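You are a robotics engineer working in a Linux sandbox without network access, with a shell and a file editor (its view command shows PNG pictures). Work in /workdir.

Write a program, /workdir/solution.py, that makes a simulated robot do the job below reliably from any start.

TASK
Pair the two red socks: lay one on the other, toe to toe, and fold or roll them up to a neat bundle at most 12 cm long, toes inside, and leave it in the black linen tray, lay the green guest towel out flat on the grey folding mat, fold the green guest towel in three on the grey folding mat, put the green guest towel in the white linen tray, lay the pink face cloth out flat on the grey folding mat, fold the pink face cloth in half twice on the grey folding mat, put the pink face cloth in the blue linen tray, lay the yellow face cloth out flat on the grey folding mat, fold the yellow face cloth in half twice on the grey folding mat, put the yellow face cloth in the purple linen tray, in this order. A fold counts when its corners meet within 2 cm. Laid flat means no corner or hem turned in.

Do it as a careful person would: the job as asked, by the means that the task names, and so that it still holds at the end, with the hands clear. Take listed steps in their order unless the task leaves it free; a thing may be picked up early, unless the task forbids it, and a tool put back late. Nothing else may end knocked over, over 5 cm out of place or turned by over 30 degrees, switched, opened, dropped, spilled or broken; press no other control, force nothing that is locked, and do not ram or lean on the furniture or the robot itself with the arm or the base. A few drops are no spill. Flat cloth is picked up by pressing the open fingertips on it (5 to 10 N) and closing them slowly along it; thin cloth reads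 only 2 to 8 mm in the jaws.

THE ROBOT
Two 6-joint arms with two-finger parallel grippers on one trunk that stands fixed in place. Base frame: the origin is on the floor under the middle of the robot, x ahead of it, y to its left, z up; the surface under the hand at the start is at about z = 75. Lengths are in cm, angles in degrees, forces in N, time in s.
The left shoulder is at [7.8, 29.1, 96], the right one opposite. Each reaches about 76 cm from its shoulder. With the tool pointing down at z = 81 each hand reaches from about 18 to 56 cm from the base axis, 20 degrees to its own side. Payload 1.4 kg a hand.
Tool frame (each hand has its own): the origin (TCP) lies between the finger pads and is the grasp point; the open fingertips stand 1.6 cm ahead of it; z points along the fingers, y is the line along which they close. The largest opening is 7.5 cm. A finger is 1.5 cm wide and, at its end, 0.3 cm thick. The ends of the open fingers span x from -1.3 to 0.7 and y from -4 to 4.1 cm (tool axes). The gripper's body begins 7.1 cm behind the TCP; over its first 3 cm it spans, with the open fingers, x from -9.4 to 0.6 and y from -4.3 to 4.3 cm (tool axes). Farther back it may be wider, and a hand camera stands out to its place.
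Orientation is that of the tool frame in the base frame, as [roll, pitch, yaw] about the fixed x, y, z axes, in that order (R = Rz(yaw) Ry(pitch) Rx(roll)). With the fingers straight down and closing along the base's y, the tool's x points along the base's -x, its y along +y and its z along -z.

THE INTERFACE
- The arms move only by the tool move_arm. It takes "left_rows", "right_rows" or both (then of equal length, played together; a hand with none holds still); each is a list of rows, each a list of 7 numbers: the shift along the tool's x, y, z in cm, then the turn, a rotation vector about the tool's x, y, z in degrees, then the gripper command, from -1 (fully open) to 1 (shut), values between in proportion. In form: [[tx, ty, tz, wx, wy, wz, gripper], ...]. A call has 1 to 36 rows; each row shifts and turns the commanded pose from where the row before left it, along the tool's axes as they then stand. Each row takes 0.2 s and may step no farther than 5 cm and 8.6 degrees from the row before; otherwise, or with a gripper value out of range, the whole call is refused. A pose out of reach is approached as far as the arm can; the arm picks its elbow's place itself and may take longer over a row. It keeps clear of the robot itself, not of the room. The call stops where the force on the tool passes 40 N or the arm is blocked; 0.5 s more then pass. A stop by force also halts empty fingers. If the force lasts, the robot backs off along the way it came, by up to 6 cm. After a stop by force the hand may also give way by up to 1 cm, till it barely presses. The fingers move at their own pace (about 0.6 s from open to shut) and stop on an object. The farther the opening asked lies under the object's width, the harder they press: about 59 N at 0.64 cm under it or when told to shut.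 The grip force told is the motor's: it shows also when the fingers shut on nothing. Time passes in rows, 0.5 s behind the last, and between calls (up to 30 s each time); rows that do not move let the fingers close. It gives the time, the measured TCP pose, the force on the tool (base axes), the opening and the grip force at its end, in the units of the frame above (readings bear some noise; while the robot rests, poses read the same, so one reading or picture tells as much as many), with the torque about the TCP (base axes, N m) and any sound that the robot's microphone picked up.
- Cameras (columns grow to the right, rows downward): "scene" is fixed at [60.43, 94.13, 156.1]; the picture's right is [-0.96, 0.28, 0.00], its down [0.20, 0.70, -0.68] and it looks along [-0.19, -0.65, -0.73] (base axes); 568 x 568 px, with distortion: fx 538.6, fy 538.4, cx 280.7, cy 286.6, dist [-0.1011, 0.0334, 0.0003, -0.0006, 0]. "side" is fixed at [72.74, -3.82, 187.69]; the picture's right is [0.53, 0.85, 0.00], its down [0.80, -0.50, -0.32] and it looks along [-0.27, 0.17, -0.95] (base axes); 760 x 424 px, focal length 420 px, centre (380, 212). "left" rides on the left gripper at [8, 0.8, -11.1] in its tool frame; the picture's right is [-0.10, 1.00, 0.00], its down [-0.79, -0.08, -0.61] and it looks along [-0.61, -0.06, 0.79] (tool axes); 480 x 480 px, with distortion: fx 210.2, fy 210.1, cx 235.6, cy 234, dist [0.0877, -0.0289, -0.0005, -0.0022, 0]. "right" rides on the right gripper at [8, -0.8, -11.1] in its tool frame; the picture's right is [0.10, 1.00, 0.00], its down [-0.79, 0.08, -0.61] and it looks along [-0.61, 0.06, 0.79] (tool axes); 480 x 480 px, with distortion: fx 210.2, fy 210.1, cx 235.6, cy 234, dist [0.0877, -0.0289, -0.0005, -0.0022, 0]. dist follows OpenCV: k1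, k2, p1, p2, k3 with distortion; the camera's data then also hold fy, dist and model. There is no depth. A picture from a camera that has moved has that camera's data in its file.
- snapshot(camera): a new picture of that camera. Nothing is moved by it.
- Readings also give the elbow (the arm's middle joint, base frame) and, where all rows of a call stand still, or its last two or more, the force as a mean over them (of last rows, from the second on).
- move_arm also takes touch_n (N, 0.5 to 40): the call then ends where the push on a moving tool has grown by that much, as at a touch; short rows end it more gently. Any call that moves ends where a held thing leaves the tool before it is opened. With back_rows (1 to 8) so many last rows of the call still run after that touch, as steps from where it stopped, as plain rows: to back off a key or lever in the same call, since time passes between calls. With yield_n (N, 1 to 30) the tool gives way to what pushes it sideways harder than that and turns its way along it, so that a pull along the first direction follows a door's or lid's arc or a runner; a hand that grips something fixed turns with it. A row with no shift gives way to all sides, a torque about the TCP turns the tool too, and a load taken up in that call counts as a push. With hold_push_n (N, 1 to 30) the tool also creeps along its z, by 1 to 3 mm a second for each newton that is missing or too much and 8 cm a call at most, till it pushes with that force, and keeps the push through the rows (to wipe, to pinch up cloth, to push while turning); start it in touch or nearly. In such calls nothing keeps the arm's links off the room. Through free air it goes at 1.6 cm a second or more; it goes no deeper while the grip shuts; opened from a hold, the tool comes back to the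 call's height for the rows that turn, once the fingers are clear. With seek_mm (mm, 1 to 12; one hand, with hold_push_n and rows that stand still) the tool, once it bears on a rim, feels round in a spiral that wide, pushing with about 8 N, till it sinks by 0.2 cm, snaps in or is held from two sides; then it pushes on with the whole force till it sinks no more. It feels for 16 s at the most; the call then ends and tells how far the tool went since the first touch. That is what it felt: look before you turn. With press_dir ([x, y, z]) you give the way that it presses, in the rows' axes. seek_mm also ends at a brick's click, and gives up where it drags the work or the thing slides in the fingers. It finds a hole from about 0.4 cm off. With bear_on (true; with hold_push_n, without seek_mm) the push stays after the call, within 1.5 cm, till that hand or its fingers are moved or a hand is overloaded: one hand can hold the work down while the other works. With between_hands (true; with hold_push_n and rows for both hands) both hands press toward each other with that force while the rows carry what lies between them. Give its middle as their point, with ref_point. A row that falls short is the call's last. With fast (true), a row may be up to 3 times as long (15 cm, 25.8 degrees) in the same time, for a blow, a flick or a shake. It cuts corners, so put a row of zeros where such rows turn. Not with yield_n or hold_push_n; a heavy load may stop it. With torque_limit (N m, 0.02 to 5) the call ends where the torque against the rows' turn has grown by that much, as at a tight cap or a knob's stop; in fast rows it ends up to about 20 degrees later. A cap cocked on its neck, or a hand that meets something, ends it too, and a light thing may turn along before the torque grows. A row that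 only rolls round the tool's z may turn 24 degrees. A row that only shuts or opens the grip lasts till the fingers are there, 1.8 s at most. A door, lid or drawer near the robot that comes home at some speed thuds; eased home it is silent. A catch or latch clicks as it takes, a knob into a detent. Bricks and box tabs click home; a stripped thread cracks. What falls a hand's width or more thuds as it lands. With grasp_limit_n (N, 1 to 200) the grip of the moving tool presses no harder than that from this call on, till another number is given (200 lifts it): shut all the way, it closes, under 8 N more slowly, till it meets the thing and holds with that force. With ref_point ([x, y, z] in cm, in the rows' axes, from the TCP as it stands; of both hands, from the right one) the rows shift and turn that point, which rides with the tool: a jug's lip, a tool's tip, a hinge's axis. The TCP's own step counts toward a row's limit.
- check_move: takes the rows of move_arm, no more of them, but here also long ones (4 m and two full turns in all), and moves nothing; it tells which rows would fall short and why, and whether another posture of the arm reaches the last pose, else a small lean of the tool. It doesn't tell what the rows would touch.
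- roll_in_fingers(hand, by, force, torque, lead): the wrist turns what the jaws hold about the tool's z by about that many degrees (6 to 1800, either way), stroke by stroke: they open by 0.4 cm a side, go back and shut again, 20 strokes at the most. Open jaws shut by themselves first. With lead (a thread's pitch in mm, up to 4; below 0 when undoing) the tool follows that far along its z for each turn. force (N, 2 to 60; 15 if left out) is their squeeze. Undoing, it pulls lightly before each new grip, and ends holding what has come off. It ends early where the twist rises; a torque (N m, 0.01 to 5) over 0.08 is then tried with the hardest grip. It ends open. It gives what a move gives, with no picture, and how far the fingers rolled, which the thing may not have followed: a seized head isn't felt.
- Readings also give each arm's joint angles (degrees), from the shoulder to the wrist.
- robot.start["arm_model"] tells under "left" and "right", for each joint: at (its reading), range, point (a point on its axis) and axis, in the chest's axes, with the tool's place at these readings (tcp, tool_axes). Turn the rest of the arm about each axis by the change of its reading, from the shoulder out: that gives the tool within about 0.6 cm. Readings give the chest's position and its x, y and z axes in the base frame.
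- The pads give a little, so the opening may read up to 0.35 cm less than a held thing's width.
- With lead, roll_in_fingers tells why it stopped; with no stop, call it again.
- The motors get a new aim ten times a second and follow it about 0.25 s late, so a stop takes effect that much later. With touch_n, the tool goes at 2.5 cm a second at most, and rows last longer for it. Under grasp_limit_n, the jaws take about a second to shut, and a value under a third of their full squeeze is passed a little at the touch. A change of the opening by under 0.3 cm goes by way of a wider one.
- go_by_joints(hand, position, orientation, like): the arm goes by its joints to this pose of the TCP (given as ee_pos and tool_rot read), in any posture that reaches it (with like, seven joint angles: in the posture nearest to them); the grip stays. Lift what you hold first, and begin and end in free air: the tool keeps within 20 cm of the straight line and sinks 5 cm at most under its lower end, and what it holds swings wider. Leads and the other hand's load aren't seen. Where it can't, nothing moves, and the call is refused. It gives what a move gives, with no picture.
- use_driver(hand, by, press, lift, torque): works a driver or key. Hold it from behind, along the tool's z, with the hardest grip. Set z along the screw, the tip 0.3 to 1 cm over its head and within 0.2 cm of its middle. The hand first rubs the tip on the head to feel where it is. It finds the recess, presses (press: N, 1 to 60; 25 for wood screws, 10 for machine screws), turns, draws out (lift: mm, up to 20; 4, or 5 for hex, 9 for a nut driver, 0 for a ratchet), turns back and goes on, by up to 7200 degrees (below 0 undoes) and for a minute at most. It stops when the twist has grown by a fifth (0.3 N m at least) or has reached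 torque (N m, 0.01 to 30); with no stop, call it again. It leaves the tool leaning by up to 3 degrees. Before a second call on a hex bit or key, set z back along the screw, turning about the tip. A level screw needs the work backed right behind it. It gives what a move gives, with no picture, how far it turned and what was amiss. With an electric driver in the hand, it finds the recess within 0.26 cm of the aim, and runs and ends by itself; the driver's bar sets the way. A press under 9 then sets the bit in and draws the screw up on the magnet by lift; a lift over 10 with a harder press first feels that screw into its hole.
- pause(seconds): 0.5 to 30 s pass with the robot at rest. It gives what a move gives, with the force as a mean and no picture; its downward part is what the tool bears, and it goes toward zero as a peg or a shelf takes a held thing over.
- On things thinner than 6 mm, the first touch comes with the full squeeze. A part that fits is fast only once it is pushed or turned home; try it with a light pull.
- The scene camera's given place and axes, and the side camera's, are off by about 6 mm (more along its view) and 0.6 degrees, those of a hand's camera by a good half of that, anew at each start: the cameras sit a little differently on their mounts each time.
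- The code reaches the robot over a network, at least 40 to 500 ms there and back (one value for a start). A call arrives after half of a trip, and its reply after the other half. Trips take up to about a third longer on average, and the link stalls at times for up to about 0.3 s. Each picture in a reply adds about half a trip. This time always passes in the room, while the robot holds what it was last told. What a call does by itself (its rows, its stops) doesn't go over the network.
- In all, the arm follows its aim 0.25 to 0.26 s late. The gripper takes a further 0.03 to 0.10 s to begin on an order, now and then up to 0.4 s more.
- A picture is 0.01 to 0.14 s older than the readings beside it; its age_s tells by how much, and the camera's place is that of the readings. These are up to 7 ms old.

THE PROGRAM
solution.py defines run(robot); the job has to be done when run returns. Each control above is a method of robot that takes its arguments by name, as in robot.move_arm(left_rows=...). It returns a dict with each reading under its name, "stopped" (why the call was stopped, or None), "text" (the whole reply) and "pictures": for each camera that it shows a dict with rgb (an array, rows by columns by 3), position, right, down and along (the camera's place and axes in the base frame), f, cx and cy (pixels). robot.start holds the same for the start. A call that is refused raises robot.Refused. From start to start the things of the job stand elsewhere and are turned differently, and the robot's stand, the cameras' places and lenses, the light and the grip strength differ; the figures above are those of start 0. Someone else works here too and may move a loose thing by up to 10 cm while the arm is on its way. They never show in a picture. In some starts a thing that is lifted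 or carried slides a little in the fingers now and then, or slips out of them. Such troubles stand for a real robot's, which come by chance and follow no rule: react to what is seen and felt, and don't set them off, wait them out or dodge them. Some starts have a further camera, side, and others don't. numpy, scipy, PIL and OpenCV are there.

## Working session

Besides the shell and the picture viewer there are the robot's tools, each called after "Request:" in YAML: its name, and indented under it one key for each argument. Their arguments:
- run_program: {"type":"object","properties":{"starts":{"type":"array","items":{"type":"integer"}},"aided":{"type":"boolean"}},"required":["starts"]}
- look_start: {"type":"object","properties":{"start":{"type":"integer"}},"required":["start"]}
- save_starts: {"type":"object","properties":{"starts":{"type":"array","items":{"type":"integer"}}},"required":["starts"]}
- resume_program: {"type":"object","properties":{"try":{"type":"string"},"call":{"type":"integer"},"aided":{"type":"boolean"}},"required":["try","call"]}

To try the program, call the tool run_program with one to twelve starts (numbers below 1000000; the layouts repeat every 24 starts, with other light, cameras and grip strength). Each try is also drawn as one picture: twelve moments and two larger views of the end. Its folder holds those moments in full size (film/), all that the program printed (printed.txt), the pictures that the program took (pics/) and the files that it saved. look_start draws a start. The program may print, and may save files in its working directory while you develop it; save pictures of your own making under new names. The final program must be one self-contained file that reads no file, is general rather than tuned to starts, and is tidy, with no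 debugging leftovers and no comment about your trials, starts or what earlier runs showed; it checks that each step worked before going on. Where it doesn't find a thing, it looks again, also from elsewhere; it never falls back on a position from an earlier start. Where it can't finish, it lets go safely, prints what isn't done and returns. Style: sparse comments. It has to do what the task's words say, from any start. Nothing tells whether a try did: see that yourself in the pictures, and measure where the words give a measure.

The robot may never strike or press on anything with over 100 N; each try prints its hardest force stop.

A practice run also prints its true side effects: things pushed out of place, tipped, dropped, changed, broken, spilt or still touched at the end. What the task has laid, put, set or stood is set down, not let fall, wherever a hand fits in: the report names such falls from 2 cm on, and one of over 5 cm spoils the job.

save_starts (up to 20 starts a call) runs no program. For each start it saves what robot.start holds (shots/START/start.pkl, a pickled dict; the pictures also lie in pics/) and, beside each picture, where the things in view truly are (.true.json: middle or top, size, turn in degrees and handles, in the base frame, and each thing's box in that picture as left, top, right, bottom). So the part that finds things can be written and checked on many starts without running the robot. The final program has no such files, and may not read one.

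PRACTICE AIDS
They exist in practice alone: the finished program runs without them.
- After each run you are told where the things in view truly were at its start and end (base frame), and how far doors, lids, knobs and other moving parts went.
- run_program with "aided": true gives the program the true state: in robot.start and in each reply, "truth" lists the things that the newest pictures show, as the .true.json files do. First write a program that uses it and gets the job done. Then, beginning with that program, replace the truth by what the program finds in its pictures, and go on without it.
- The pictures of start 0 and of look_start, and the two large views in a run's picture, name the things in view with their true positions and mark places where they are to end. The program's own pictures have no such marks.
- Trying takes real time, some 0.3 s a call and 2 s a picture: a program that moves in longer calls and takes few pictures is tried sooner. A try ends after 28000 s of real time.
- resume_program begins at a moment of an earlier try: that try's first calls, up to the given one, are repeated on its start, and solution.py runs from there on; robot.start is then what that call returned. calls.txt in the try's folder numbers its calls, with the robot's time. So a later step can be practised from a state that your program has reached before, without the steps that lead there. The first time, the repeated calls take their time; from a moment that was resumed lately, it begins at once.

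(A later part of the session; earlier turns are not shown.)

```bash
cd /workdir; cat src/i_socks.py src/e_see.py
```

```text
# ---------------------------------------------------------------- socks

SOCK_AREA, SOCK_LENGTH = 182.0, 31.0
SOCK_BITE = 2.0


def flat_sock(outline, most):
    """The piece as a sock, if it is as long as one and covers at most `most` times as much."""
    if not 0.75 < outline.area / SOCK_AREA < most or outline.length() < 0.8 * SOCK_LENGTH:
        return None
    sock = Sock(outline)
    return sock if abs(sock.length - SOCK_LENGTH) < 2.5 else None


class Valet(Folder):
    """Pairs the socks, too."""

    def end_spot(self, end, way, bite, lip, **more):
        bite += 0.6 * self.misses(end)
        spot = Spot(end - bite * way, heading(way), 25, bite + lip, **more)
        return spot, bite

    def plan_stack(self, top, low):
        """Cost and grips for laying one sock on the other by toe and cuff."""
        spots = []
        for end, way, goal, goal_way, bite, past in ((top.cuff, top.leg, low.cuff, low.leg, SOCK_BITE, 0.5),
                                                     (top.toe, top.foot, low.toe, low.foot, SOCK_BITE + 0.4, 1.0)):
            spot, bite = self.end_spot(end, way, bite, 1.2, turn=wrap(heading(goal_way) - heading(way)))
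            spot.ends = goal - (bite - past) * goal_way
            spots.append(spot)
        plans = []
        for hands in (HANDS, HANDS[::-1]):
            cost, grips = self.plan_pinch(dict(zip(hands, spots)))
            cost += self.route({h: [(at(g.ends, MAT_Z + 1.2), g.turned(1))] for h, g in grips.items()})[0]
            plans.append((cost + abs(spots[0].turn) / 20, grips, top, low))
        return cheapest(plans)

    def stack(self, socks):
        """Lifts one sock by its ends and trails it onto the other, heel first. False if that can't be done."""
        cost, grips, top, low = min((self.plan_stack(*pair) for pair in (socks, socks[::-1])),
                                    key=lambda plan: plan[0] + norm(plan[3].bend - self.on_mat(-6, 0)) / 3)
        self.robot.say("stack", cost, top.bend, low.bend)  #DEV
        if cost >= BLOCKED:
            return False
        if self.pinch(top.outline, grips):
            heel = at(low.bend - sum(g.ends for g in grips.values()) / 2, 0)
            sag, heel, paths = norm(heel), unit(heel), {}
            for h, g in grips.items():
                end = at(g.ends, MAT_Z + 1.2)
                stops = [g.tip, g.tip + heel * 2 + UP * (sag + 5), end + heel * (sag + 3) + UP * (sag + 4), end + heel * 1.5 + UP * 0.8]
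                paths[h] = [(p, g.turned(min(1, k / 5))) for k, p in enumerate(
                    [p for a, b in zip(stops, stops[1:]) for p in np.linspace(a, b, 4)[1:]] + [end])]
            self.carry(paths, 3.0)
            self.let_go(grips)
        return True

    def straighten(self, outline, lane):
        """Takes a sock, or a tangle of both, by one end and lays it across the mat, toe to the right."""
        P, plans = outline.pts, []
        for p in (P[i] for i in np.unravel_index(spatial.distance.cdist(P, P).argmax(), (len(P),) * 2)):
            way = unit(p - outline.cells[np.linalg.norm(outline.cells - p, axis=1) < 6].mean(0))
            spot = self.end_spot(p, way, 3.0, 1.0)[0]
            plans += [self.plan_pinch({h: spot}) for h in HANDS if self.misses(p) < 2]
        cost, grips = cheapest(plans + [(BLOCKED, None)])
        grips = grips if cost < BLOCKED else self.any_hold(outline)
        if self.pinch(outline, grips):
            self.drape(grips, SOCK_LENGTH, (lane,), (90, 270))

    def fold_socks(self, outline, plan, height):
        """One fold of the pair; the outline after it."""
        for _ in range(3):
            cost, grips = self.plan_over([plan(outline)])
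            done = cost < BLOCKED and self.turn_over(outline, grips, height, 0.75)
            before, outline = outline, self.survey("red", outline.pts, CLOTH_Z + 0.8)[0]
            self.robot.socks("fold", outline)  #DEV
            if done and outline.length() < 0.75 * before.length():
                return outline
            if abs(outline.length() - before.length()) > 2.5:
                break
        raise Untidy(outline)

    def bundle(self, pair):
        """Folds the feet onto the legs, then the heels over the toes. Returns the outline."""
        def feet(outline):
            sock = Sock(outline)
            spot, bite = self.end_spot(sock.toe, sock.foot, 2.6, 1.6, height=0.5, dip=6.0)
            spot.ends = sock.bend + sock.leg * (norm(sock.toe - sock.bend) - bite - self.robot.vary("short", 2.2, 3.2))
            spot.turn = wrap(heading(sock.leg) - heading(-sock.foot))
            return spot

        def heels(outline):
            rel = outline.cells - outline.centre
            along = (rel @ pair.leg)[np.abs(cross(pair.leg, rel)) < 1]
            spot, _ = self.end_spot(outline.centre + pair.leg * along.min(), -pair.leg, 2.6, 2.2, height=0.8, dip=8.0)
            spot.ends = outline.centre + pair.leg * (along.max() - self.robot.vary("cover", 1.2, 2.2))
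            return spot

        outline = self.fold_socks(self.fold_socks(pair.outline, feet, 1.5), heels, 2.6)
        if outline.length() > 11.5:
            raise Untidy(outline)
        return outline

    def stow_bundle(self, outline, along):
        """Grips the bundle across its whole width, so that it stays shut, and sets it down in the black tray."""
        tray = self.find_tray("black")
        for _ in range(3):
            spot = Spot(outline.centre - perp(along) * 3.75, heading(perp(along)), 15, 7.5, height=0.5, dip=0.0)
            cost, grips = cheapest([(cost + max(0.0, norm(tray.centre - arm_base(h)) - 55), grips)
                                    for h in HANDS for cost, grips in [self.plan_pinch({h: spot})]])
            if self.pinch(outline, grips, hover=6):
                break
            outline = self.survey("red", outline.pts, CLOTH_Z + 1.0)[0]
            if outline.length() > 11.5:
                raise Untidy(outline)
        else:
            raise Untidy(outline)
        (h, grip), = grips.items()
        way = unit(tray.centre - arm_base(h))
        short = way * np.clip(norm(tray.centre - arm_base(h)) - 64, 0, 2.5)
        over = spaced([grip.tip, grip.tip + UP * 12, at(tray.centre - short, MAT_Z + 14)])
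        turn = wrap(heading(way) - grip.yaw)
        self.carry({h: [(p, tool_frame(grip.yaw + turn * t)) for p, t in zip(over, np.linspace(0, 1, len(over)))]})
        self.moved_tray(h, tray)
        self.carry({h: [(at(tray.centre - short, MAT_Z + z), tool_frame(heading(way))) for z in (14, 8, 2)]})
        self.robot.say("in", self.tip(h), self.force(h), self.gap(h))  #DEV
        self.let_go(grips, 5.0, -way * 2, 7.0)
        outline = self.survey("red", tray.corners(), CLOTH_Z + 1.2)[0]
        self.robot.socks("stowed", outline)  #DEV
        if outline.length() > 12 + self.slack or tray.beyond(outline.pts).max() > 0.5 + self.slack:
            raise Untidy(outline)

    def do_socks(self):
        around, self.slack = self.world.mat(shrink=2), 0.0
        for _ in range(14):
            pieces = self.survey("red", around)[:2]
            self.robot.socks("look", pieces[0])  #DEV
            socks = [flat_sock(piece, 1.2 if len(pieces) == 2 else 1.45) for piece in pieces]
            around = np.concatenate([self.world.mat(shrink=2)] + [piece.pts for piece in pieces])
            try:
                if len(pieces) == 1 and socks[0]:
                    return self.stow_bundle(self.bundle(socks[0]), socks[0].leg)
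                if not (len(pieces) == 2 and all(socks) and self.stack(socks)):
                    k = socks.index(None) if None in socks else int(np.argmax([piece.centre[0] for piece in pieces]))
                    rest = pieces[k - 1].centre - self.on_mat(0, 0)
                    self.straighten(pieces[k], -7 if rest[0] > 0 else 9)
                elif not self.missed:
                    around = min(pieces, key=lambda piece: norm(piece.centre - self.tip("left")[:2] / 2 - self.tip("right")[:2] / 2)).pts
            except Untidy as untidy:
                self.slack += 0.4
                self.straighten(untidy.outline, -3)
        raise Failed("the red socks won't make a neat bundle")
# ---------------------------------------------------------------- shapes

CLOTH_Z = 75.7
STEP = 0.25  # spacing of an outline's points


def cross(a, b):
    return a[..., 0] * b[..., 1] - a[..., 1] * b[..., 0]


def line_through(pts):
    mid = pts.mean(0)
    along = np.linalg.svd(pts - mid, full_matrices=False)[2][0]
    return mid, along * (1 if along @ (pts[-1] - pts[0]) >= 0 else -1)


def meeting(a, b):
    return a[0] + a[1] * cross(b[0] - a[0], b[1]) / (cross(a[1], b[1]) + 1e-9)


def likeness(ch, colour):
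    """1 at the colour, -1 at any other; cloth says nothing about the mat or tray under it."""
    own = TINT_TABLE[TINT_NAMES.index("grey" if colour in GREYS else colour)]
    ways = [own - t for t in TINT_TABLE if (t != own).any()]
    like = np.clip(np.min([1 + (ch[..., :2] - own) @ w * (2 / (w @ w)) for w in ways], 0), -1, 1)
    if colour in GREYS:
        like = np.minimum(like, np.interp(ch[..., 2], *GREYS[colour]))
    if colour in CLOTH_COLOURS:
        return like
    return like * ~np.isin(nearest_tint(ch)[0], [TINT_NAMES.index(name) for name in CLOTH_COLOURS])


class Patch:
    """A square of the table from above: over 0 where it has the colour, under 0 where not, 0 where unseen."""

    def __init__(self, views, colour, centre, half, z=CLOTH_Z, cell=0.2):
        self.origin, self.cell, self.views, self.colour, self.z = centre - half, cell, views, colour, z
        grid = raised(self.origin + cell * np.indices((round(2 * half / cell) + 1,) * 2).transpose(1, 2, 0), z)
        total, shade, weight = np.zeros((3,) + grid.shape[:2])
        for view in views:
            uv = view.project(grid)
            ch = sample(view.ch, uv)
            w = (sample(view.free, uv) > 0.99) * (view.K[0, 0] * (view.pos[2] - z) / ((grid - view.pos) ** 2).sum(-1)) ** 6
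            total, shade, weight = total + w * likeness(ch, colour), shade + w * ch[..., 2], weight + w
        self.seen = weight > 0
        self.value, self.shade = ((a / np.maximum(weight, 1e-12)).astype(np.float32) for a in (total, shade))

    def at(self, pts, layer=None):
        return sample(self.value if layer is None else layer, ((pts - self.origin) / self.cell)[..., ::-1])

    def outlines(self, least=12.0):
        """The pieces of that colour, largest first."""
        disc = cv2.getStructuringElement(cv2.MORPH_ELLIPSE, (3, 3))
        mask = cv2.morphologyEx((cv2.GaussianBlur(self.value, (0, 0), 0.6) > 0.02).astype(np.uint8), cv2.MORPH_OPEN, disc)
        labels, count = ndimage.label(mask)
        sizes = np.bincount(labels.ravel())[1:] * self.cell ** 2
        return [Outline(self, ndimage.binary_fill_holes(labels == k + 1)) for k in np.argsort(-sizes) if sizes[k] > least]

    def fit_rectangle(self, size, yaws, middle=0.15):
        """Score up to 1, centre and yaw of the rectangle whose border parts the colour best from the rest."""
        n, best = math.ceil((math.hypot(*size) / 2 + 2) / self.cell), (-2.0,)
        grid = self.cell * (np.indices((2 * n + 1,) * 2).transpose(1, 2, 0) - n)
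        for yaw in yaws:
            out = (np.abs(grid @ rot([0, 0, yaw])[:2, :2]) - np.divide(size, 2)).max(-1)
            kernel = np.interp(out, (-2.5, -1.5, -0.2, 0.2, 1.2, 2.0), (middle, 1, 1, -1, -1, 0)).astype(np.float32)
            score = cv2.filter2D(self.value, -1, kernel / np.abs(kernel).sum(), borderType=cv2.BORDER_CONSTANT)
            place = self.origin + self.cell * np.array(np.unravel_index(score.argmax(), score.shape))
            best = max(best, (float(score.max()), place, yaw), key=lambda b: b[0])
        return best

    def shift_to(self, close, point, radius=4.5, reach=3.0):
        """How far what lies around `point` has moved in a closer look, and how much is then left unexplained."""
        around = np.mgrid[-radius:radius + 0.1:0.3, -radius:radius + 0.1:0.3].reshape(2, -1).T
        around = around[np.linalg.norm(around, axis=1) < radius] + point
        shifts = np.mgrid[-reach:reach + 0.01:0.15, -reach:reach + 0.01:0.15].reshape(2, -1).T
        now, before = np.clip(2 * close.at(around), -1, 1), np.clip(2 * self.at(around - shifts[:, None]), -1, 1)
        off = (np.abs(now) * (now - before) ** 2).sum(1) / (4 * np.abs(now).sum() + 1e-6)
        k = (off + 0.006 * (shifts ** 2).sum(1)).argmin()
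        return shifts[k], off[k]


class Corner:
    """A point where an outline turns sharply outward."""

    def __init__(self, outline, i):
        P = np.roll(outline.pts, -i, 0)
        lines = [line_through(side) for side in (P[-3:-13:-1], P[3:13])]
        apex = meeting(*lines)
        self.point = P[0] + (apex - P[0]) * min(1.0, 0.3 / (norm(apex - P[0]) + 1e-6))
        self.out = heading(lines[1][1]) + (heading(lines[0][1]) - heading(lines[1][1])) % 360 / 2 + 180
        self.angle = (heading(P[-6] - P[0]) - heading(P[6] - P[0])) % 360
        self.run = min(STEP * int(np.argmax(np.r_[np.abs(cross(way[3:60] - mid, along)) > 0.5, True]))
                       for way, (mid, along) in zip((P[::-1], P), lines))
        near = outline.cells[np.linalg.norm(outline.cells - self.point, axis=1) < 3.5]
        near = near[outline.distance(near) > 0.4]
        self.ripple = float(outline.patch.at(near, outline.patch.shade).std()) if len(near) > 6 else 0.3

    def chance(self, expected):
        """Of being one of the cloth's own corners: those are sharp, smooth, straight-sided and where they were left."""
        off = min((norm(self.point - p) for p in expected), default=99.0)
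        odds = (3.06 * math.exp(-(off / 3) ** 2) - 1.75 * np.clip(self.angle - 92, 0, 70) / 20
                - 0.87 * math.log(self.ripple + 0.02) + 1.06 * math.log(self.run + 1) - 1.7)
        return 1 / (1 + math.exp(-odds))


class Outline:
    """The border of a piece, counter-clockwise."""

    def __init__(self, patch, mask):
        self.patch, self.cells = patch, patch.origin + patch.cell * np.argwhere(mask)
        self.area, self.centre = len(self.cells) * patch.cell ** 2, self.cells.mean(0)
        hidden = np.pad(~patch.seen, 1, constant_values=True)
        self.hidden = patch.origin + patch.cell * np.argwhere(mask & ndimage.binary_dilation(hidden, iterations=2)[1:-1, 1:-1])
        ring = max(cv2.findContours(mask.astype(np.uint8), cv2.RETR_EXTERNAL, cv2.CHAIN_APPROX_NONE)[0], key=len)
        ring = ndimage.gaussian_filter1d(patch.origin + patch.cell * ring[:, 0, ::-1], 1.0, axis=0, mode="wrap")
        ring = ring[::1 if cross(ring, np.roll(ring, -1, 0)).sum() > 0 else -1]
        ring = np.r_[ring, ring[:1]]
        run = np.r_[0, np.cumsum(np.linalg.norm(np.diff(ring, axis=0), axis=1))]
        marks = np.linspace(0, run[-1], max(48, round(run[-1] / STEP)), endpoint=False)
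        self.pts = np.stack([np.interp(marks, run, ring[:, k]) for k in range(2)], 1)

    def corners(self):
        P, turn = self.pts, 0
        for k in (4, 9):
            a, b = P - np.roll(P, k, 0), np.roll(P, -k, 0) - P
            turn = turn + np.degrees(np.arctan2(cross(a, b), (a * b).sum(1))) / 2
        peaks = np.flatnonzero((turn == ndimage.maximum_filter1d(turn, 13, mode="wrap")) & (turn > 30))
        return [Corner(self, i) for i in peaks]

    def distance(self, pts):
        return np.linalg.norm(np.asarray(pts)[..., None, :] - self.pts, axis=-1).min(-1)

    def length(self):
        return max(cv2.minAreaRect(self.pts.astype(np.float32))[1])

    def quad(self):
        """The four straight sides that fit best, as corners counter-clockwise."""
        (x, y), size, yaw = cv2.minAreaRect(self.pts.astype(np.float32))
        corners = rectangle(vec(x, y), yaw, size)
        for reach in (2.0, 0.7):
            lines = []
            for a, b in zip(corners, np.roll(corners, -1, 0)):
                along, rel = unit(b - a), self.pts - a
                t = rel @ along / (norm(b - a) + 1e-6)
                near = (t > 0.08) & (t < 0.92) & (np.abs(cross(along, rel)) < reach)
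                line = line_through(self.pts[near][np.argsort(t[near])]) if near.sum() > 0.4 * norm(b - a) / STEP > 2 else None
                lines.append(line or (a, along))
            corners = np.array([meeting(lines[k - 1], lines[k]) for k in range(4)])
        return corners

    def misfit(self, corners):
        """How far the outline strays from a polygon."""
        return float(self.distance(np.linspace(corners, np.roll(corners, -1, 0), 25, endpoint=False)).max())


def sides(corners):
    return np.linalg.norm(np.roll(corners, -1, 0) - corners, axis=1)


def outward(corners):
    """The outward normal of each side."""
    return (np.roll(corners, -1, 0) - corners)[:, ::-1] * [1, -1] / sides(corners)[:, None]


def side_facing(corners, way):
    return int((outward(corners) @ way).argmax())


def off_square(corners, size):
    """How far a quad's sides and diagonals are from those of a rectangle of that size."""
    lengths = min(np.abs(np.roll(sides(corners), k) - np.tile(size, 2)).max() for k in (0, 1))
    return max(lengths, abs(norm(corners[0] - corners[2]) - norm(corners[1] - corners[3])) / 2)


class Sock:
    """A flat sock: the middles of toe, bend and cuff, and the ways that foot and leg point."""

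    def __init__(self, outline):
        self.outline, P, cells = outline, outline.pts, outline.cells
        span = np.linalg.norm(P[:, None] - P, axis=-1)
        i, j = np.unravel_index(span.argmax(), span.shape)
        chord, mid = unit(P[j] - P[i]), (P[i] + P[j]) / 2

        def beyond(point, way):
            t = (cells - point) @ way
            return cells[t > min(2.8, np.quantile(t, 0.8))]

        limbs = [beyond(mid, s * chord) for s in (1, -1)]
        for _ in range(2):
            lines = [line_through(limb) for limb in limbs]
            lines = [(m, way * np.sign(way @ (m - mid))) for m, way in lines]
            self.bend = meeting(*lines) if abs(cross(lines[0][1], lines[1][1])) > 0.25 else outline.centre
            limbs = [beyond(self.bend, way) for _, way in lines]
        ends = []
        for limb, (m, way) in zip(limbs, lines):
            t = (limb - m) @ way
            last = limb[t > t.max() - 3].mean(0)
            ends.append(((t > t.max() - 1.3).sum(), last + way * (t.max() - (last - m) @ way), way))
        (_, self.toe, self.foot), (_, self.cuff, self.leg) = sorted(ends, key=lambda e: e[0])
        self.length = norm(self.toe - self.bend) + norm(self.cuff - self.bend)


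class Tray:
    def __init__(self, colour, size):
        self.colour, self.size, self.centre, self.yaw = colour, size, None, 0.0

    def locate(self, views, centre, half):
        """Score, centre and yaw; only the tray's footprint has its colour at the heights of both rim and table."""
        rim, foot = (Patch(views, self.colour, centre, half, z, 0.5 if half > 40 else 0.25) for z in (RIM_Z, TABLE_Z + 0.3))
        rim.value = np.minimum(rim.value, foot.value)
        rim.value[:max(0, round((PLATE[0] - rim.origin[0]) / rim.cell))] = 0
        yaw = rim.fit_rectangle(self.size, range(-90, 90, 6) if self.size[0] != self.size[1] else range(-45, 45, 6))[2]
        return rim.fit_rectangle(self.size, yaw + np.arange(-4, 5.0))

    def update(self, views, least=0.3):
        """Looks for the tray around its last place; False if it isn't seen there."""
        score, *place = self.locate(views, self.centre, max(self.size) / 2 + 13)
        if score > least:
            self.centre, self.yaw = place
        return score > least

    def corners(self, grow=0.0):
        return rectangle(self.centre, self.yaw, np.add(self.size, 2 * grow))

    def beyond(self, pts):
        """How far points lie outside the rim; below 0 inside."""
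        return (np.abs((pts - self.centre) @ rot([0, 0, self.yaw])[:2, :2]) - np.divide(self.size, 2)).max(-1)
```

```bash
cd /workdir; cat src/c_world.py; cat tools/fake.py; cat tools/q2.py; cat tools/res.py
```

```text
# ---------------------------------------------------------------- calibration

PLAIN_CAST = vec(0.0, 0.0, 4.4)


class World:
    """Running estimate of the mat's place and of how joints and cameras differ from their readings."""

    SLOT = {"left": 3, "right": 18, "scene": 33, "side": 39}

    def __init__(self):
        arm = [1, 1, 1, 3, 2.5, 2.5] + [0.8, 1.2, 0.8] + [0.3] * 3 + [0.35] * 3
        fixed = [0.6] * 3 + [0.5] * 3
        self.x = np.zeros(45)
        self.info = np.diag(1 / np.array([4, 4, 4] + arm * 2 + fixed * 2, float) ** 2)
        self.cast, self.fixed = {}, set()

    def mat(self, x=None, shrink=0.0):
        x = self.x if x is None else x
        return rectangle(x[:2], x[2], np.array(MAT_SIZE) - 2 * shrink)

    def bias(self, hand, q, x=None):
        x = (self.x if x is None else x)[self.SLOT[hand]:]
        j = np.radians(q).T
        a, b, c = j[1], j[1] + j[2] - math.radians(104), j[1] + j[2] + j[3] - math.pi / 2
        load = [0.8 * np.sin(a) + 0.5 * np.cos(b) - 0.6, np.cos(b) + 0.3 * np.cos(c) - 0.9, np.cos(c)]
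        d = np.zeros_like(q) + x[:6]
        d[..., 1:4] += x[6:9] * np.array(load).T
        return d

    def true_pose(self, hand, read, x=None):
        q = inverse(hand, *read)
        return forward(hand, q + self.bias(hand, q, x))[:2]

    def read_joints(self, hand, p, R):
        q = inverse(hand, p, R)
        return q - self.bias(hand, q - self.bias(hand, q))

    def camera(self, name, given, read, x):
        """True place and axes of a camera; x may end in six numbers for this picture's own error."""
        i = self.SLOT[name]
        if name not in HANDS:
            return given[0] + x[i:i + 3], rot(x[i + 3:i + 6]) @ given[1]
        p, R = self.true_pose(name, read, x)
        if len(x) > 45:
            p, R = p + x[45:48], rot(x[48:51]) @ R
        return (p + R @ (read[1].T @ (given[0] - read[0]) + x[i + 9:i + 12]),
                R @ rot(x[i + 12:i + 15]) @ read[1].T @ given[1])

    def place(self, view, read=None, tips=False, own=True):
        """Puts the picture's camera where it truly is, and learns from it."""
        name, given = view.name, (view.pos, view.R)
        view.pos, view.R = self.camera(name, given, read, self.x)
        spread = (np.mgrid[-16:32:1.5, -30:30:1.5].reshape(2, -1).T @ rot([0, 0, self.x[2]])[:2, :2].T) + self.x[:2]
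        first = name not in self.cast
        self.cast[name] = view.balance(self.cast.get(name, PLAIN_CAST), raised(spread, MAT_Z))
        if name in self.fixed:
            return view
        seen = None
        if tips:
            guess = (FINGERTIPS @ read[1].T + read[0] - given[0]) @ given[1] @ view.R.T + view.pos
            seen = view.ideal(view.fingertips(view.project(guess)))[:, :2]
        own_info = np.diag(1 / np.array([0.25] * 3 + [0.45] * 3) ** 2)
        prior, x0 = np.block([[self.info, np.zeros((45, 6))], [np.zeros((6, 45)), own_info]]), np.r_[self.x, np.zeros(6)]
        i = self.SLOT[name]
        used = [0, 1, 2] + (list(range(i, i + 15)) + list(range(45, 51)) if name in HANDS else list(range(i, i + 6)))
        f, x = view.K[0, 0], x0.copy()

        def misfit(x, edges):
            pos, R = self.camera(name, given, read, x)
            c = raised(self.mat(x), MAT_Z) - pos
            n = (np.cross(c, np.roll(c, -1, 0)) @ R)[edges[:, 0].astype(int)]
            r = f * (n * edges[:, 1:]).sum(1) / np.linalg.norm(n[:, :2], axis=1) / 1.5
            if seen is None:
                return r
            mount = x[i + 9:i + 15]
            c = (FINGERTIPS - read[1].T @ (given[0] - read[0]) - mount[:3]) @ rot(mount[3:]) @ read[1].T @ given[1]
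            return np.r_[r, f * (c[:, :2] / c[:, 2:] - seen).ravel() / 1.2]

        H = prior
        for reach, scales in ((38 if first else 14, (20, 6, 2)), (5, (1, 1))):
            edges = view.mat_edges(raised(self.mat(x), MAT_Z), reach)
            if len(edges) < 8:
                break
            for scale in scales:
                r = misfit(x, edges)
                J = np.zeros((len(r), 51))
                for k in used:
                    J[:, k] = (misfit(x + 1e-3 * np.eye(51)[k], edges) - r) / 1e-3
                w = 1 / (1 + (r / scale) ** 2)
                H = prior + J.T @ (J * w[:, None])
                x = x - np.linalg.solve(H, J.T @ (w * r) + prior @ (x - x0))
            view.pos, view.R = self.camera(name, given, read, x)
        view.edges = np.bincount(edges[:, 0].astype(int), minlength=4)
        self.x = x[:45]
        self.info = H[:45, :45] - H[:45, 45:] @ np.linalg.solve(H[45:, 45:], H[45:, :45])
        view.pos, view.R = self.camera(name, given, read, x if own else self.x)
        if name not in HANDS and (view.edges > 6).sum() >= 3:
            self.fixed.add(name)
        return view

    def find_mat(self, views):
        """First guess at the mat: the grey rectangle that has wood around it."""
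        for view in views:
            view.balance(PLAIN_CAST, raised(np.mgrid[20:70:2, -45:45:2].reshape(2, -1).T, MAT_Z))
        patch = Patch(views, "grey", vec(40, 0), 70, MAT_Z, 0.5)
        score, place, yaw = patch.fit_rectangle(MAT_SIZE, range(-20, 21, 2), 0.4)
        self.x[:3] = *place, yaw
        return score
"""dry run of solution.py against a kinematic stand-in with paper-like cloth, to catch crashes"""
import sys,os,json,pickle,time,numpy as np,cv2
from scipy.spatial.transform import Rotation
s=int(sys.argv[1]); G={}
os.system(f'rm -rf /tmp/dry_start{s}'); os.makedirs(f'/tmp/dry_start{s}',exist_ok=True); os.chdir(f'/tmp/dry_start{s}')
exec(open('/workdir/solution.py').read(),G)
H=G['HANDS']; unit=G['unit']; toward=G['toward']
def rgb(t,g=130): t=G['TINTS'][t] if isinstance(t,str) else t; return [min(255,(g+4)*np.exp(t[0])-4),g,min(255,(g+4)*np.exp(t[1])-4)]
def fill(poly):
    lo=poly.min(0)-1; m=np.zeros((400,400),np.uint8); cv2.fillPoly(m,[np.round((poly-lo)/0.15).astype(np.int32)],1)
    return np.argwhere(m)[:,::-1]*0.15+lo
class Fake:
    class Refused(Exception): pass
    def __init__(self):
        self.start=d=pickle.load(open(f'/workdir/shots/{s}/start.pkl','rb'))
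        self.T=T=json.load(open(f'/workdir/shots/{s}/pics/000_scene.true.json'))['things']
        self.P={h:(np.array(d[h+'_ee_pos']),Rotation.from_euler('xyz',d[h+'_tool_rot'],degrees=True).as_matrix()) for h in H}; self.t=0; self.d=dict(d)
        self.C=[]; self.hold={}; self.rays={}
        for t in T:
            if 'own_corners' not in t: continue
            oc=np.array(t['own_corners'])[:,:2]; c=np.array(t['corners'])[:,:2]
            if 'sock' in t['name']:
                n=np.array(t['neck'][:2]); toe=oc[0]; f=unit(oc[1]-oc[0]); w=np.array([f[1],-f[0]])
                poly=np.array([toe+w*2,toe+f*3+w*4,oc[1],oc[2],oc[3],n,toe+f*2-w*1.5])
            else: poly=cv2.convexHull(oc.astype(np.float32))[:,0].astype(float)
            self.C.append(dict(t=t,pts=np.r_[oc,fill(poly)],col=t['name'].split()[0]))
        self.mat=[t for t in T if 'mat' in t['name']][0]
        for n in d['pictures']: d['pictures'][n]=self.render(n)
        d['truth']=self.truth()
    def truth(self):
        for c in self.C: c['t']['own_corners']=np.c_[c['pts'][:4],[75.6]*4].tolist()
        return json.loads(json.dumps(self.T))
    def tip(self,h): p,R=self.P[h]; return (p+1.6*R[:,2])
    def move_arm(self,**kw):
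        r=dict(self.d); r['text']='time_s'; r['pictures']={}; r['stopped']=None; rel={}
        for h in H:
            for row in kw.get(h+'_rows',[]):
                p,R=self.P[h]; k=3 if kw.get('fast') else 1
                assert np.linalg.norm(row[:3])<=5*k and np.linalg.norm(row[3:6])<=8.6*k and -1<=row[6]<=1
                p=p+R@row[:3]; R=R@G['rot'](row[3:6]); self.P[h]=p,R; tp=self.tip(h)
                if row[6]>0.9 and h not in self.hold and tp[2]<77:
                    d=[np.linalg.norm(c['pts']-tp[:2],axis=1).min() for c in self.C]; ks=[k for k in range(len(d)) if d[k]<1.5]
                    if ks: self.hold[h]=(ks,tp,G['heading'](R[:2,1]))
                if row[6]<0.9 and h in self.hold: rel[h]=self.hold.pop(h)+(tp,G['heading'](R[:2,1]))
                r[h+'_finger_gap']=max(0.3*(h in self.hold),(1-row[6])*3.75)
                q=G['inverse'](h,p,R); sl=np.minimum(q-G['LIMITS'][:,0],G['LIMITS'][:,1]-q).min()
                if sl<-4: print('slack',h,sl.round(),p.round(0),self.t)
            p,R=self.P[h]; r[h+'_ee_pos']=p; r[h+'_tool_rot']=Rotation.from_matrix(R).as_euler('xyz',degrees=True)
        if rel: self.release(list(rel.values()))
        self.t+=0.8+0.2*max(len(v) for k,v in kw.items() if k.endswith('_rows') and isinstance(v,list)); r['time_s']=self.t; self.d=r; r['truth']=self.truth()
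        return r
    def release(self,rel):
        a=np.mean([x[1][:2] for x in rel],0); b=np.mean([x[3][:2] for x in rel],0)
        f=sys._getframe(); names={}
        while f: names[f.f_code.co_name]=f.f_locals; f=f.f_back
        for k in rel[0][0]:
            c=self.C[k]; P=c['pts']
            if 'pinch' in names: continue
            if 'spread' in names and names['spread']['taut']:
                size=(25.2,39.3) if c['col']=='green' else (24.5,24.5)
                q=G['rectangle'](b+[size[0]/2-2,0],np.random.uniform(-3,3),size); c['pts']=np.r_[q,fill(q)]
            elif 'drape' in names and c['col']!='red':
                t=names['drape']['tail']; u=unit(b-t); n=G['perp'](u); q=np.array([t,(t+b)/2+8*n,b+2*u,(t+b)/2-6*n]); c['pts']=np.r_[q,fill(q)]
            elif 'turn_over' in names:
                u=unit(b-a); a=a-u*0+np.mean([g.spot.point-g.tip[:2] for g in names['turn_over']['grips'].values()],0); t=(P-(a+b)/2)@u; c['pts']=P-2*np.minimum(t,0)[:,None]*u
            else:
                th=rel[0][4]-rel[0][2] if len(rel)==1 else G['heading'](rel[0][3]-rel[1][3])-G['heading'](rel[0][1]-rel[1][1])
                gs=[names[n]['grips'] for n in('spread','lay_in','stack') if n in names]
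                if gs: a=np.mean([g.spot.point for g in gs[0].values()],0)
                c['pts']=(P-a)@G['rot']([0,0,th])[:2,:2].T+b
    def render(self,camera):
        p=dict(self.start['pictures'][camera])
        if camera in self.P:
            p0=np.array(self.start[camera+'_ee_pos']); R0=Rotation.from_euler('xyz',self.start[camera+'_tool_rot'],degrees=True).as_matrix(); q,R=self.P[camera]; D=R@R0.T
            p['position']=q+D@(p['position']-p0)
            for k in ('right','down','along'): p[k]=D@p[k]
        v=G['View'](camera,p); h,w=p['rgb'].shape[:2]
        if camera not in self.rays: self.rays[camera]=v.ideal(np.indices((w,h)).T.reshape(-1,2))
        d=self.rays[camera]@v.R.T; xy=(v.pos+d*((75.4-v.pos[2])/np.minimum(d[:,2],-1e-3))[:,None])[:,:2]
        tex=np.zeros((1200,700,3),np.uint8); tex[:]=rgb('wood'); pix=lambda x:np.round((x-[-10,-100])/0.16).astype(np.int32)
        cv2.fillPoly(tex,[pix(G['rectangle'](np.array(self.mat['top'][:2]),self.mat['yaw'],self.mat['size']))],rgb('grey'))
        for t in self.T:
            if t['name'].startswith('linen'):
                col={'sock':rgb('grey',25),'towel':rgb('grey',220),'pink':rgb('blue'),'yellow':rgb('purple',90)}[t['name'].split()[1]]
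                cv2.fillPoly(tex,[pix(G['rectangle'](np.array(t['top'][:2]),t['yaw'],np.array(t['size'])+0.6))],col)
        for c in self.C:
            m=np.zeros(tex.shape[:2],np.uint8); q=np.clip(pix(c['pts']),0,[699,1199]); m[q[:,1],q[:,0]]=1
            tex[cv2.morphologyEx(m,cv2.MORPH_CLOSE,np.ones((3,3),np.uint8))>0]=rgb(c['col'],70 if c['col']=='red' else 130)
        p['rgb']=cv2.remap(tex,((xy-[-10,-100])/0.16).reshape(h,w,2).astype(np.float32),None,cv2.INTER_LINEAR)
        return p
    def snapshot(self,camera):
        self.t+=0.4
        return {'pictures':{camera:self.render(camera)},'text':'','truth':self.truth(),'time_s':self.t}
if __name__=='__main__':
    G['View'].fingertips=lambda self,g:g
    t0=time.process_time(); G['run'](Fake()); L=[l[:150] for l in open('say.txt').read().split('\n') if any(w in l for w in (sys.argv[2].split(',') if len(sys.argv)>2 else ['PLAN','DONE','FAIL','Error','END','ABORT','stack','Failed']))]; print('\n'.join(L[:60])); print('cpu',time.process_time()-t0)
import sys; sys.path.insert(0,'/workdir/tools')
from res import *
R=load(sys.argv[1]); last={}
for r in R:
    if r['what']=='half': last[r['run']]=r
    if r['what']=='quarter' and r['C0'] is not None:
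        h=last[r['run']]; u=-np.array(r['way']); v=-np.array(h['way']); v=v-u*(u@v); v/=np.linalg.norm(v)
        C0=np.array(r['C0']); C=np.array(r['C']); H0=np.array(h['C0'])
        moved1=(H0[:,:2]@v)<np.median(H0[:,:2]@v); moved2=(C0[:,:2]@u)<np.median(C0[:,:2]@u)
        L=[np.flatnonzero((moved1==a)&(moved2==b)) for a,b in((0,0),(1,0),(1,1),(0,1))]
        if any(len(x)!=1 for x in L): continue
        L=[x[0] for x in L]; f=lambda d:'(%4.1f %4.1f)'%(d[:2]@u,d[:2]@v)
        print(r['no'],'k%3d'%r['k'],'before 2-1',f(C0[L[1]]-C0[L[0]]),'3-4',f(C0[L[2]]-C0[L[3]]),'| after',*[f(C[k]-C[L[0]]) for k in L[1:]],'z',np.round(C[L,2]-75.3,1),'err %.1f'%r['err'],'top',r['top'],' '.join(f'{k[:3]}={x}' for k,x in r['V'].items()))
import json,glob,sys,numpy as np
def load(pre='009'):
    R=[]
    for f in sorted(glob.glob(f'/workdir/runs/{pre}_start*/res.jsonl')):
        for l in open(f):
            r=json.loads(l); r['run']=f.split('/')[-2]; R.append(r)
    return R
if __name__=='__main__':
    R=load(sys.argv[1])
    for w in sys.argv[2].split(','):
        print('==',w)
        for r in R:
            if r['what']==w:
                q=np.array(r['quad']); s=np.linalg.norm(np.roll(q,-1,0)-q,axis=1)
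                print(r['no'],'k%d'%r['k'],r['name'][:3],'t%d'%r['t'],'err',r['err'] and round(r['err'],1),int(bool(r['verdict'])),'mis %.1f'%r['misfit'],np.round(s,1).tolist(),'top',r['top'],'open',r['open'],'way',np.round(r.get('way',0),1).tolist(),'/'.join(h[0] for h in r.get('grips',{})),' '.join(f'{k}={v}' for k,v in r['V'].items()))
```

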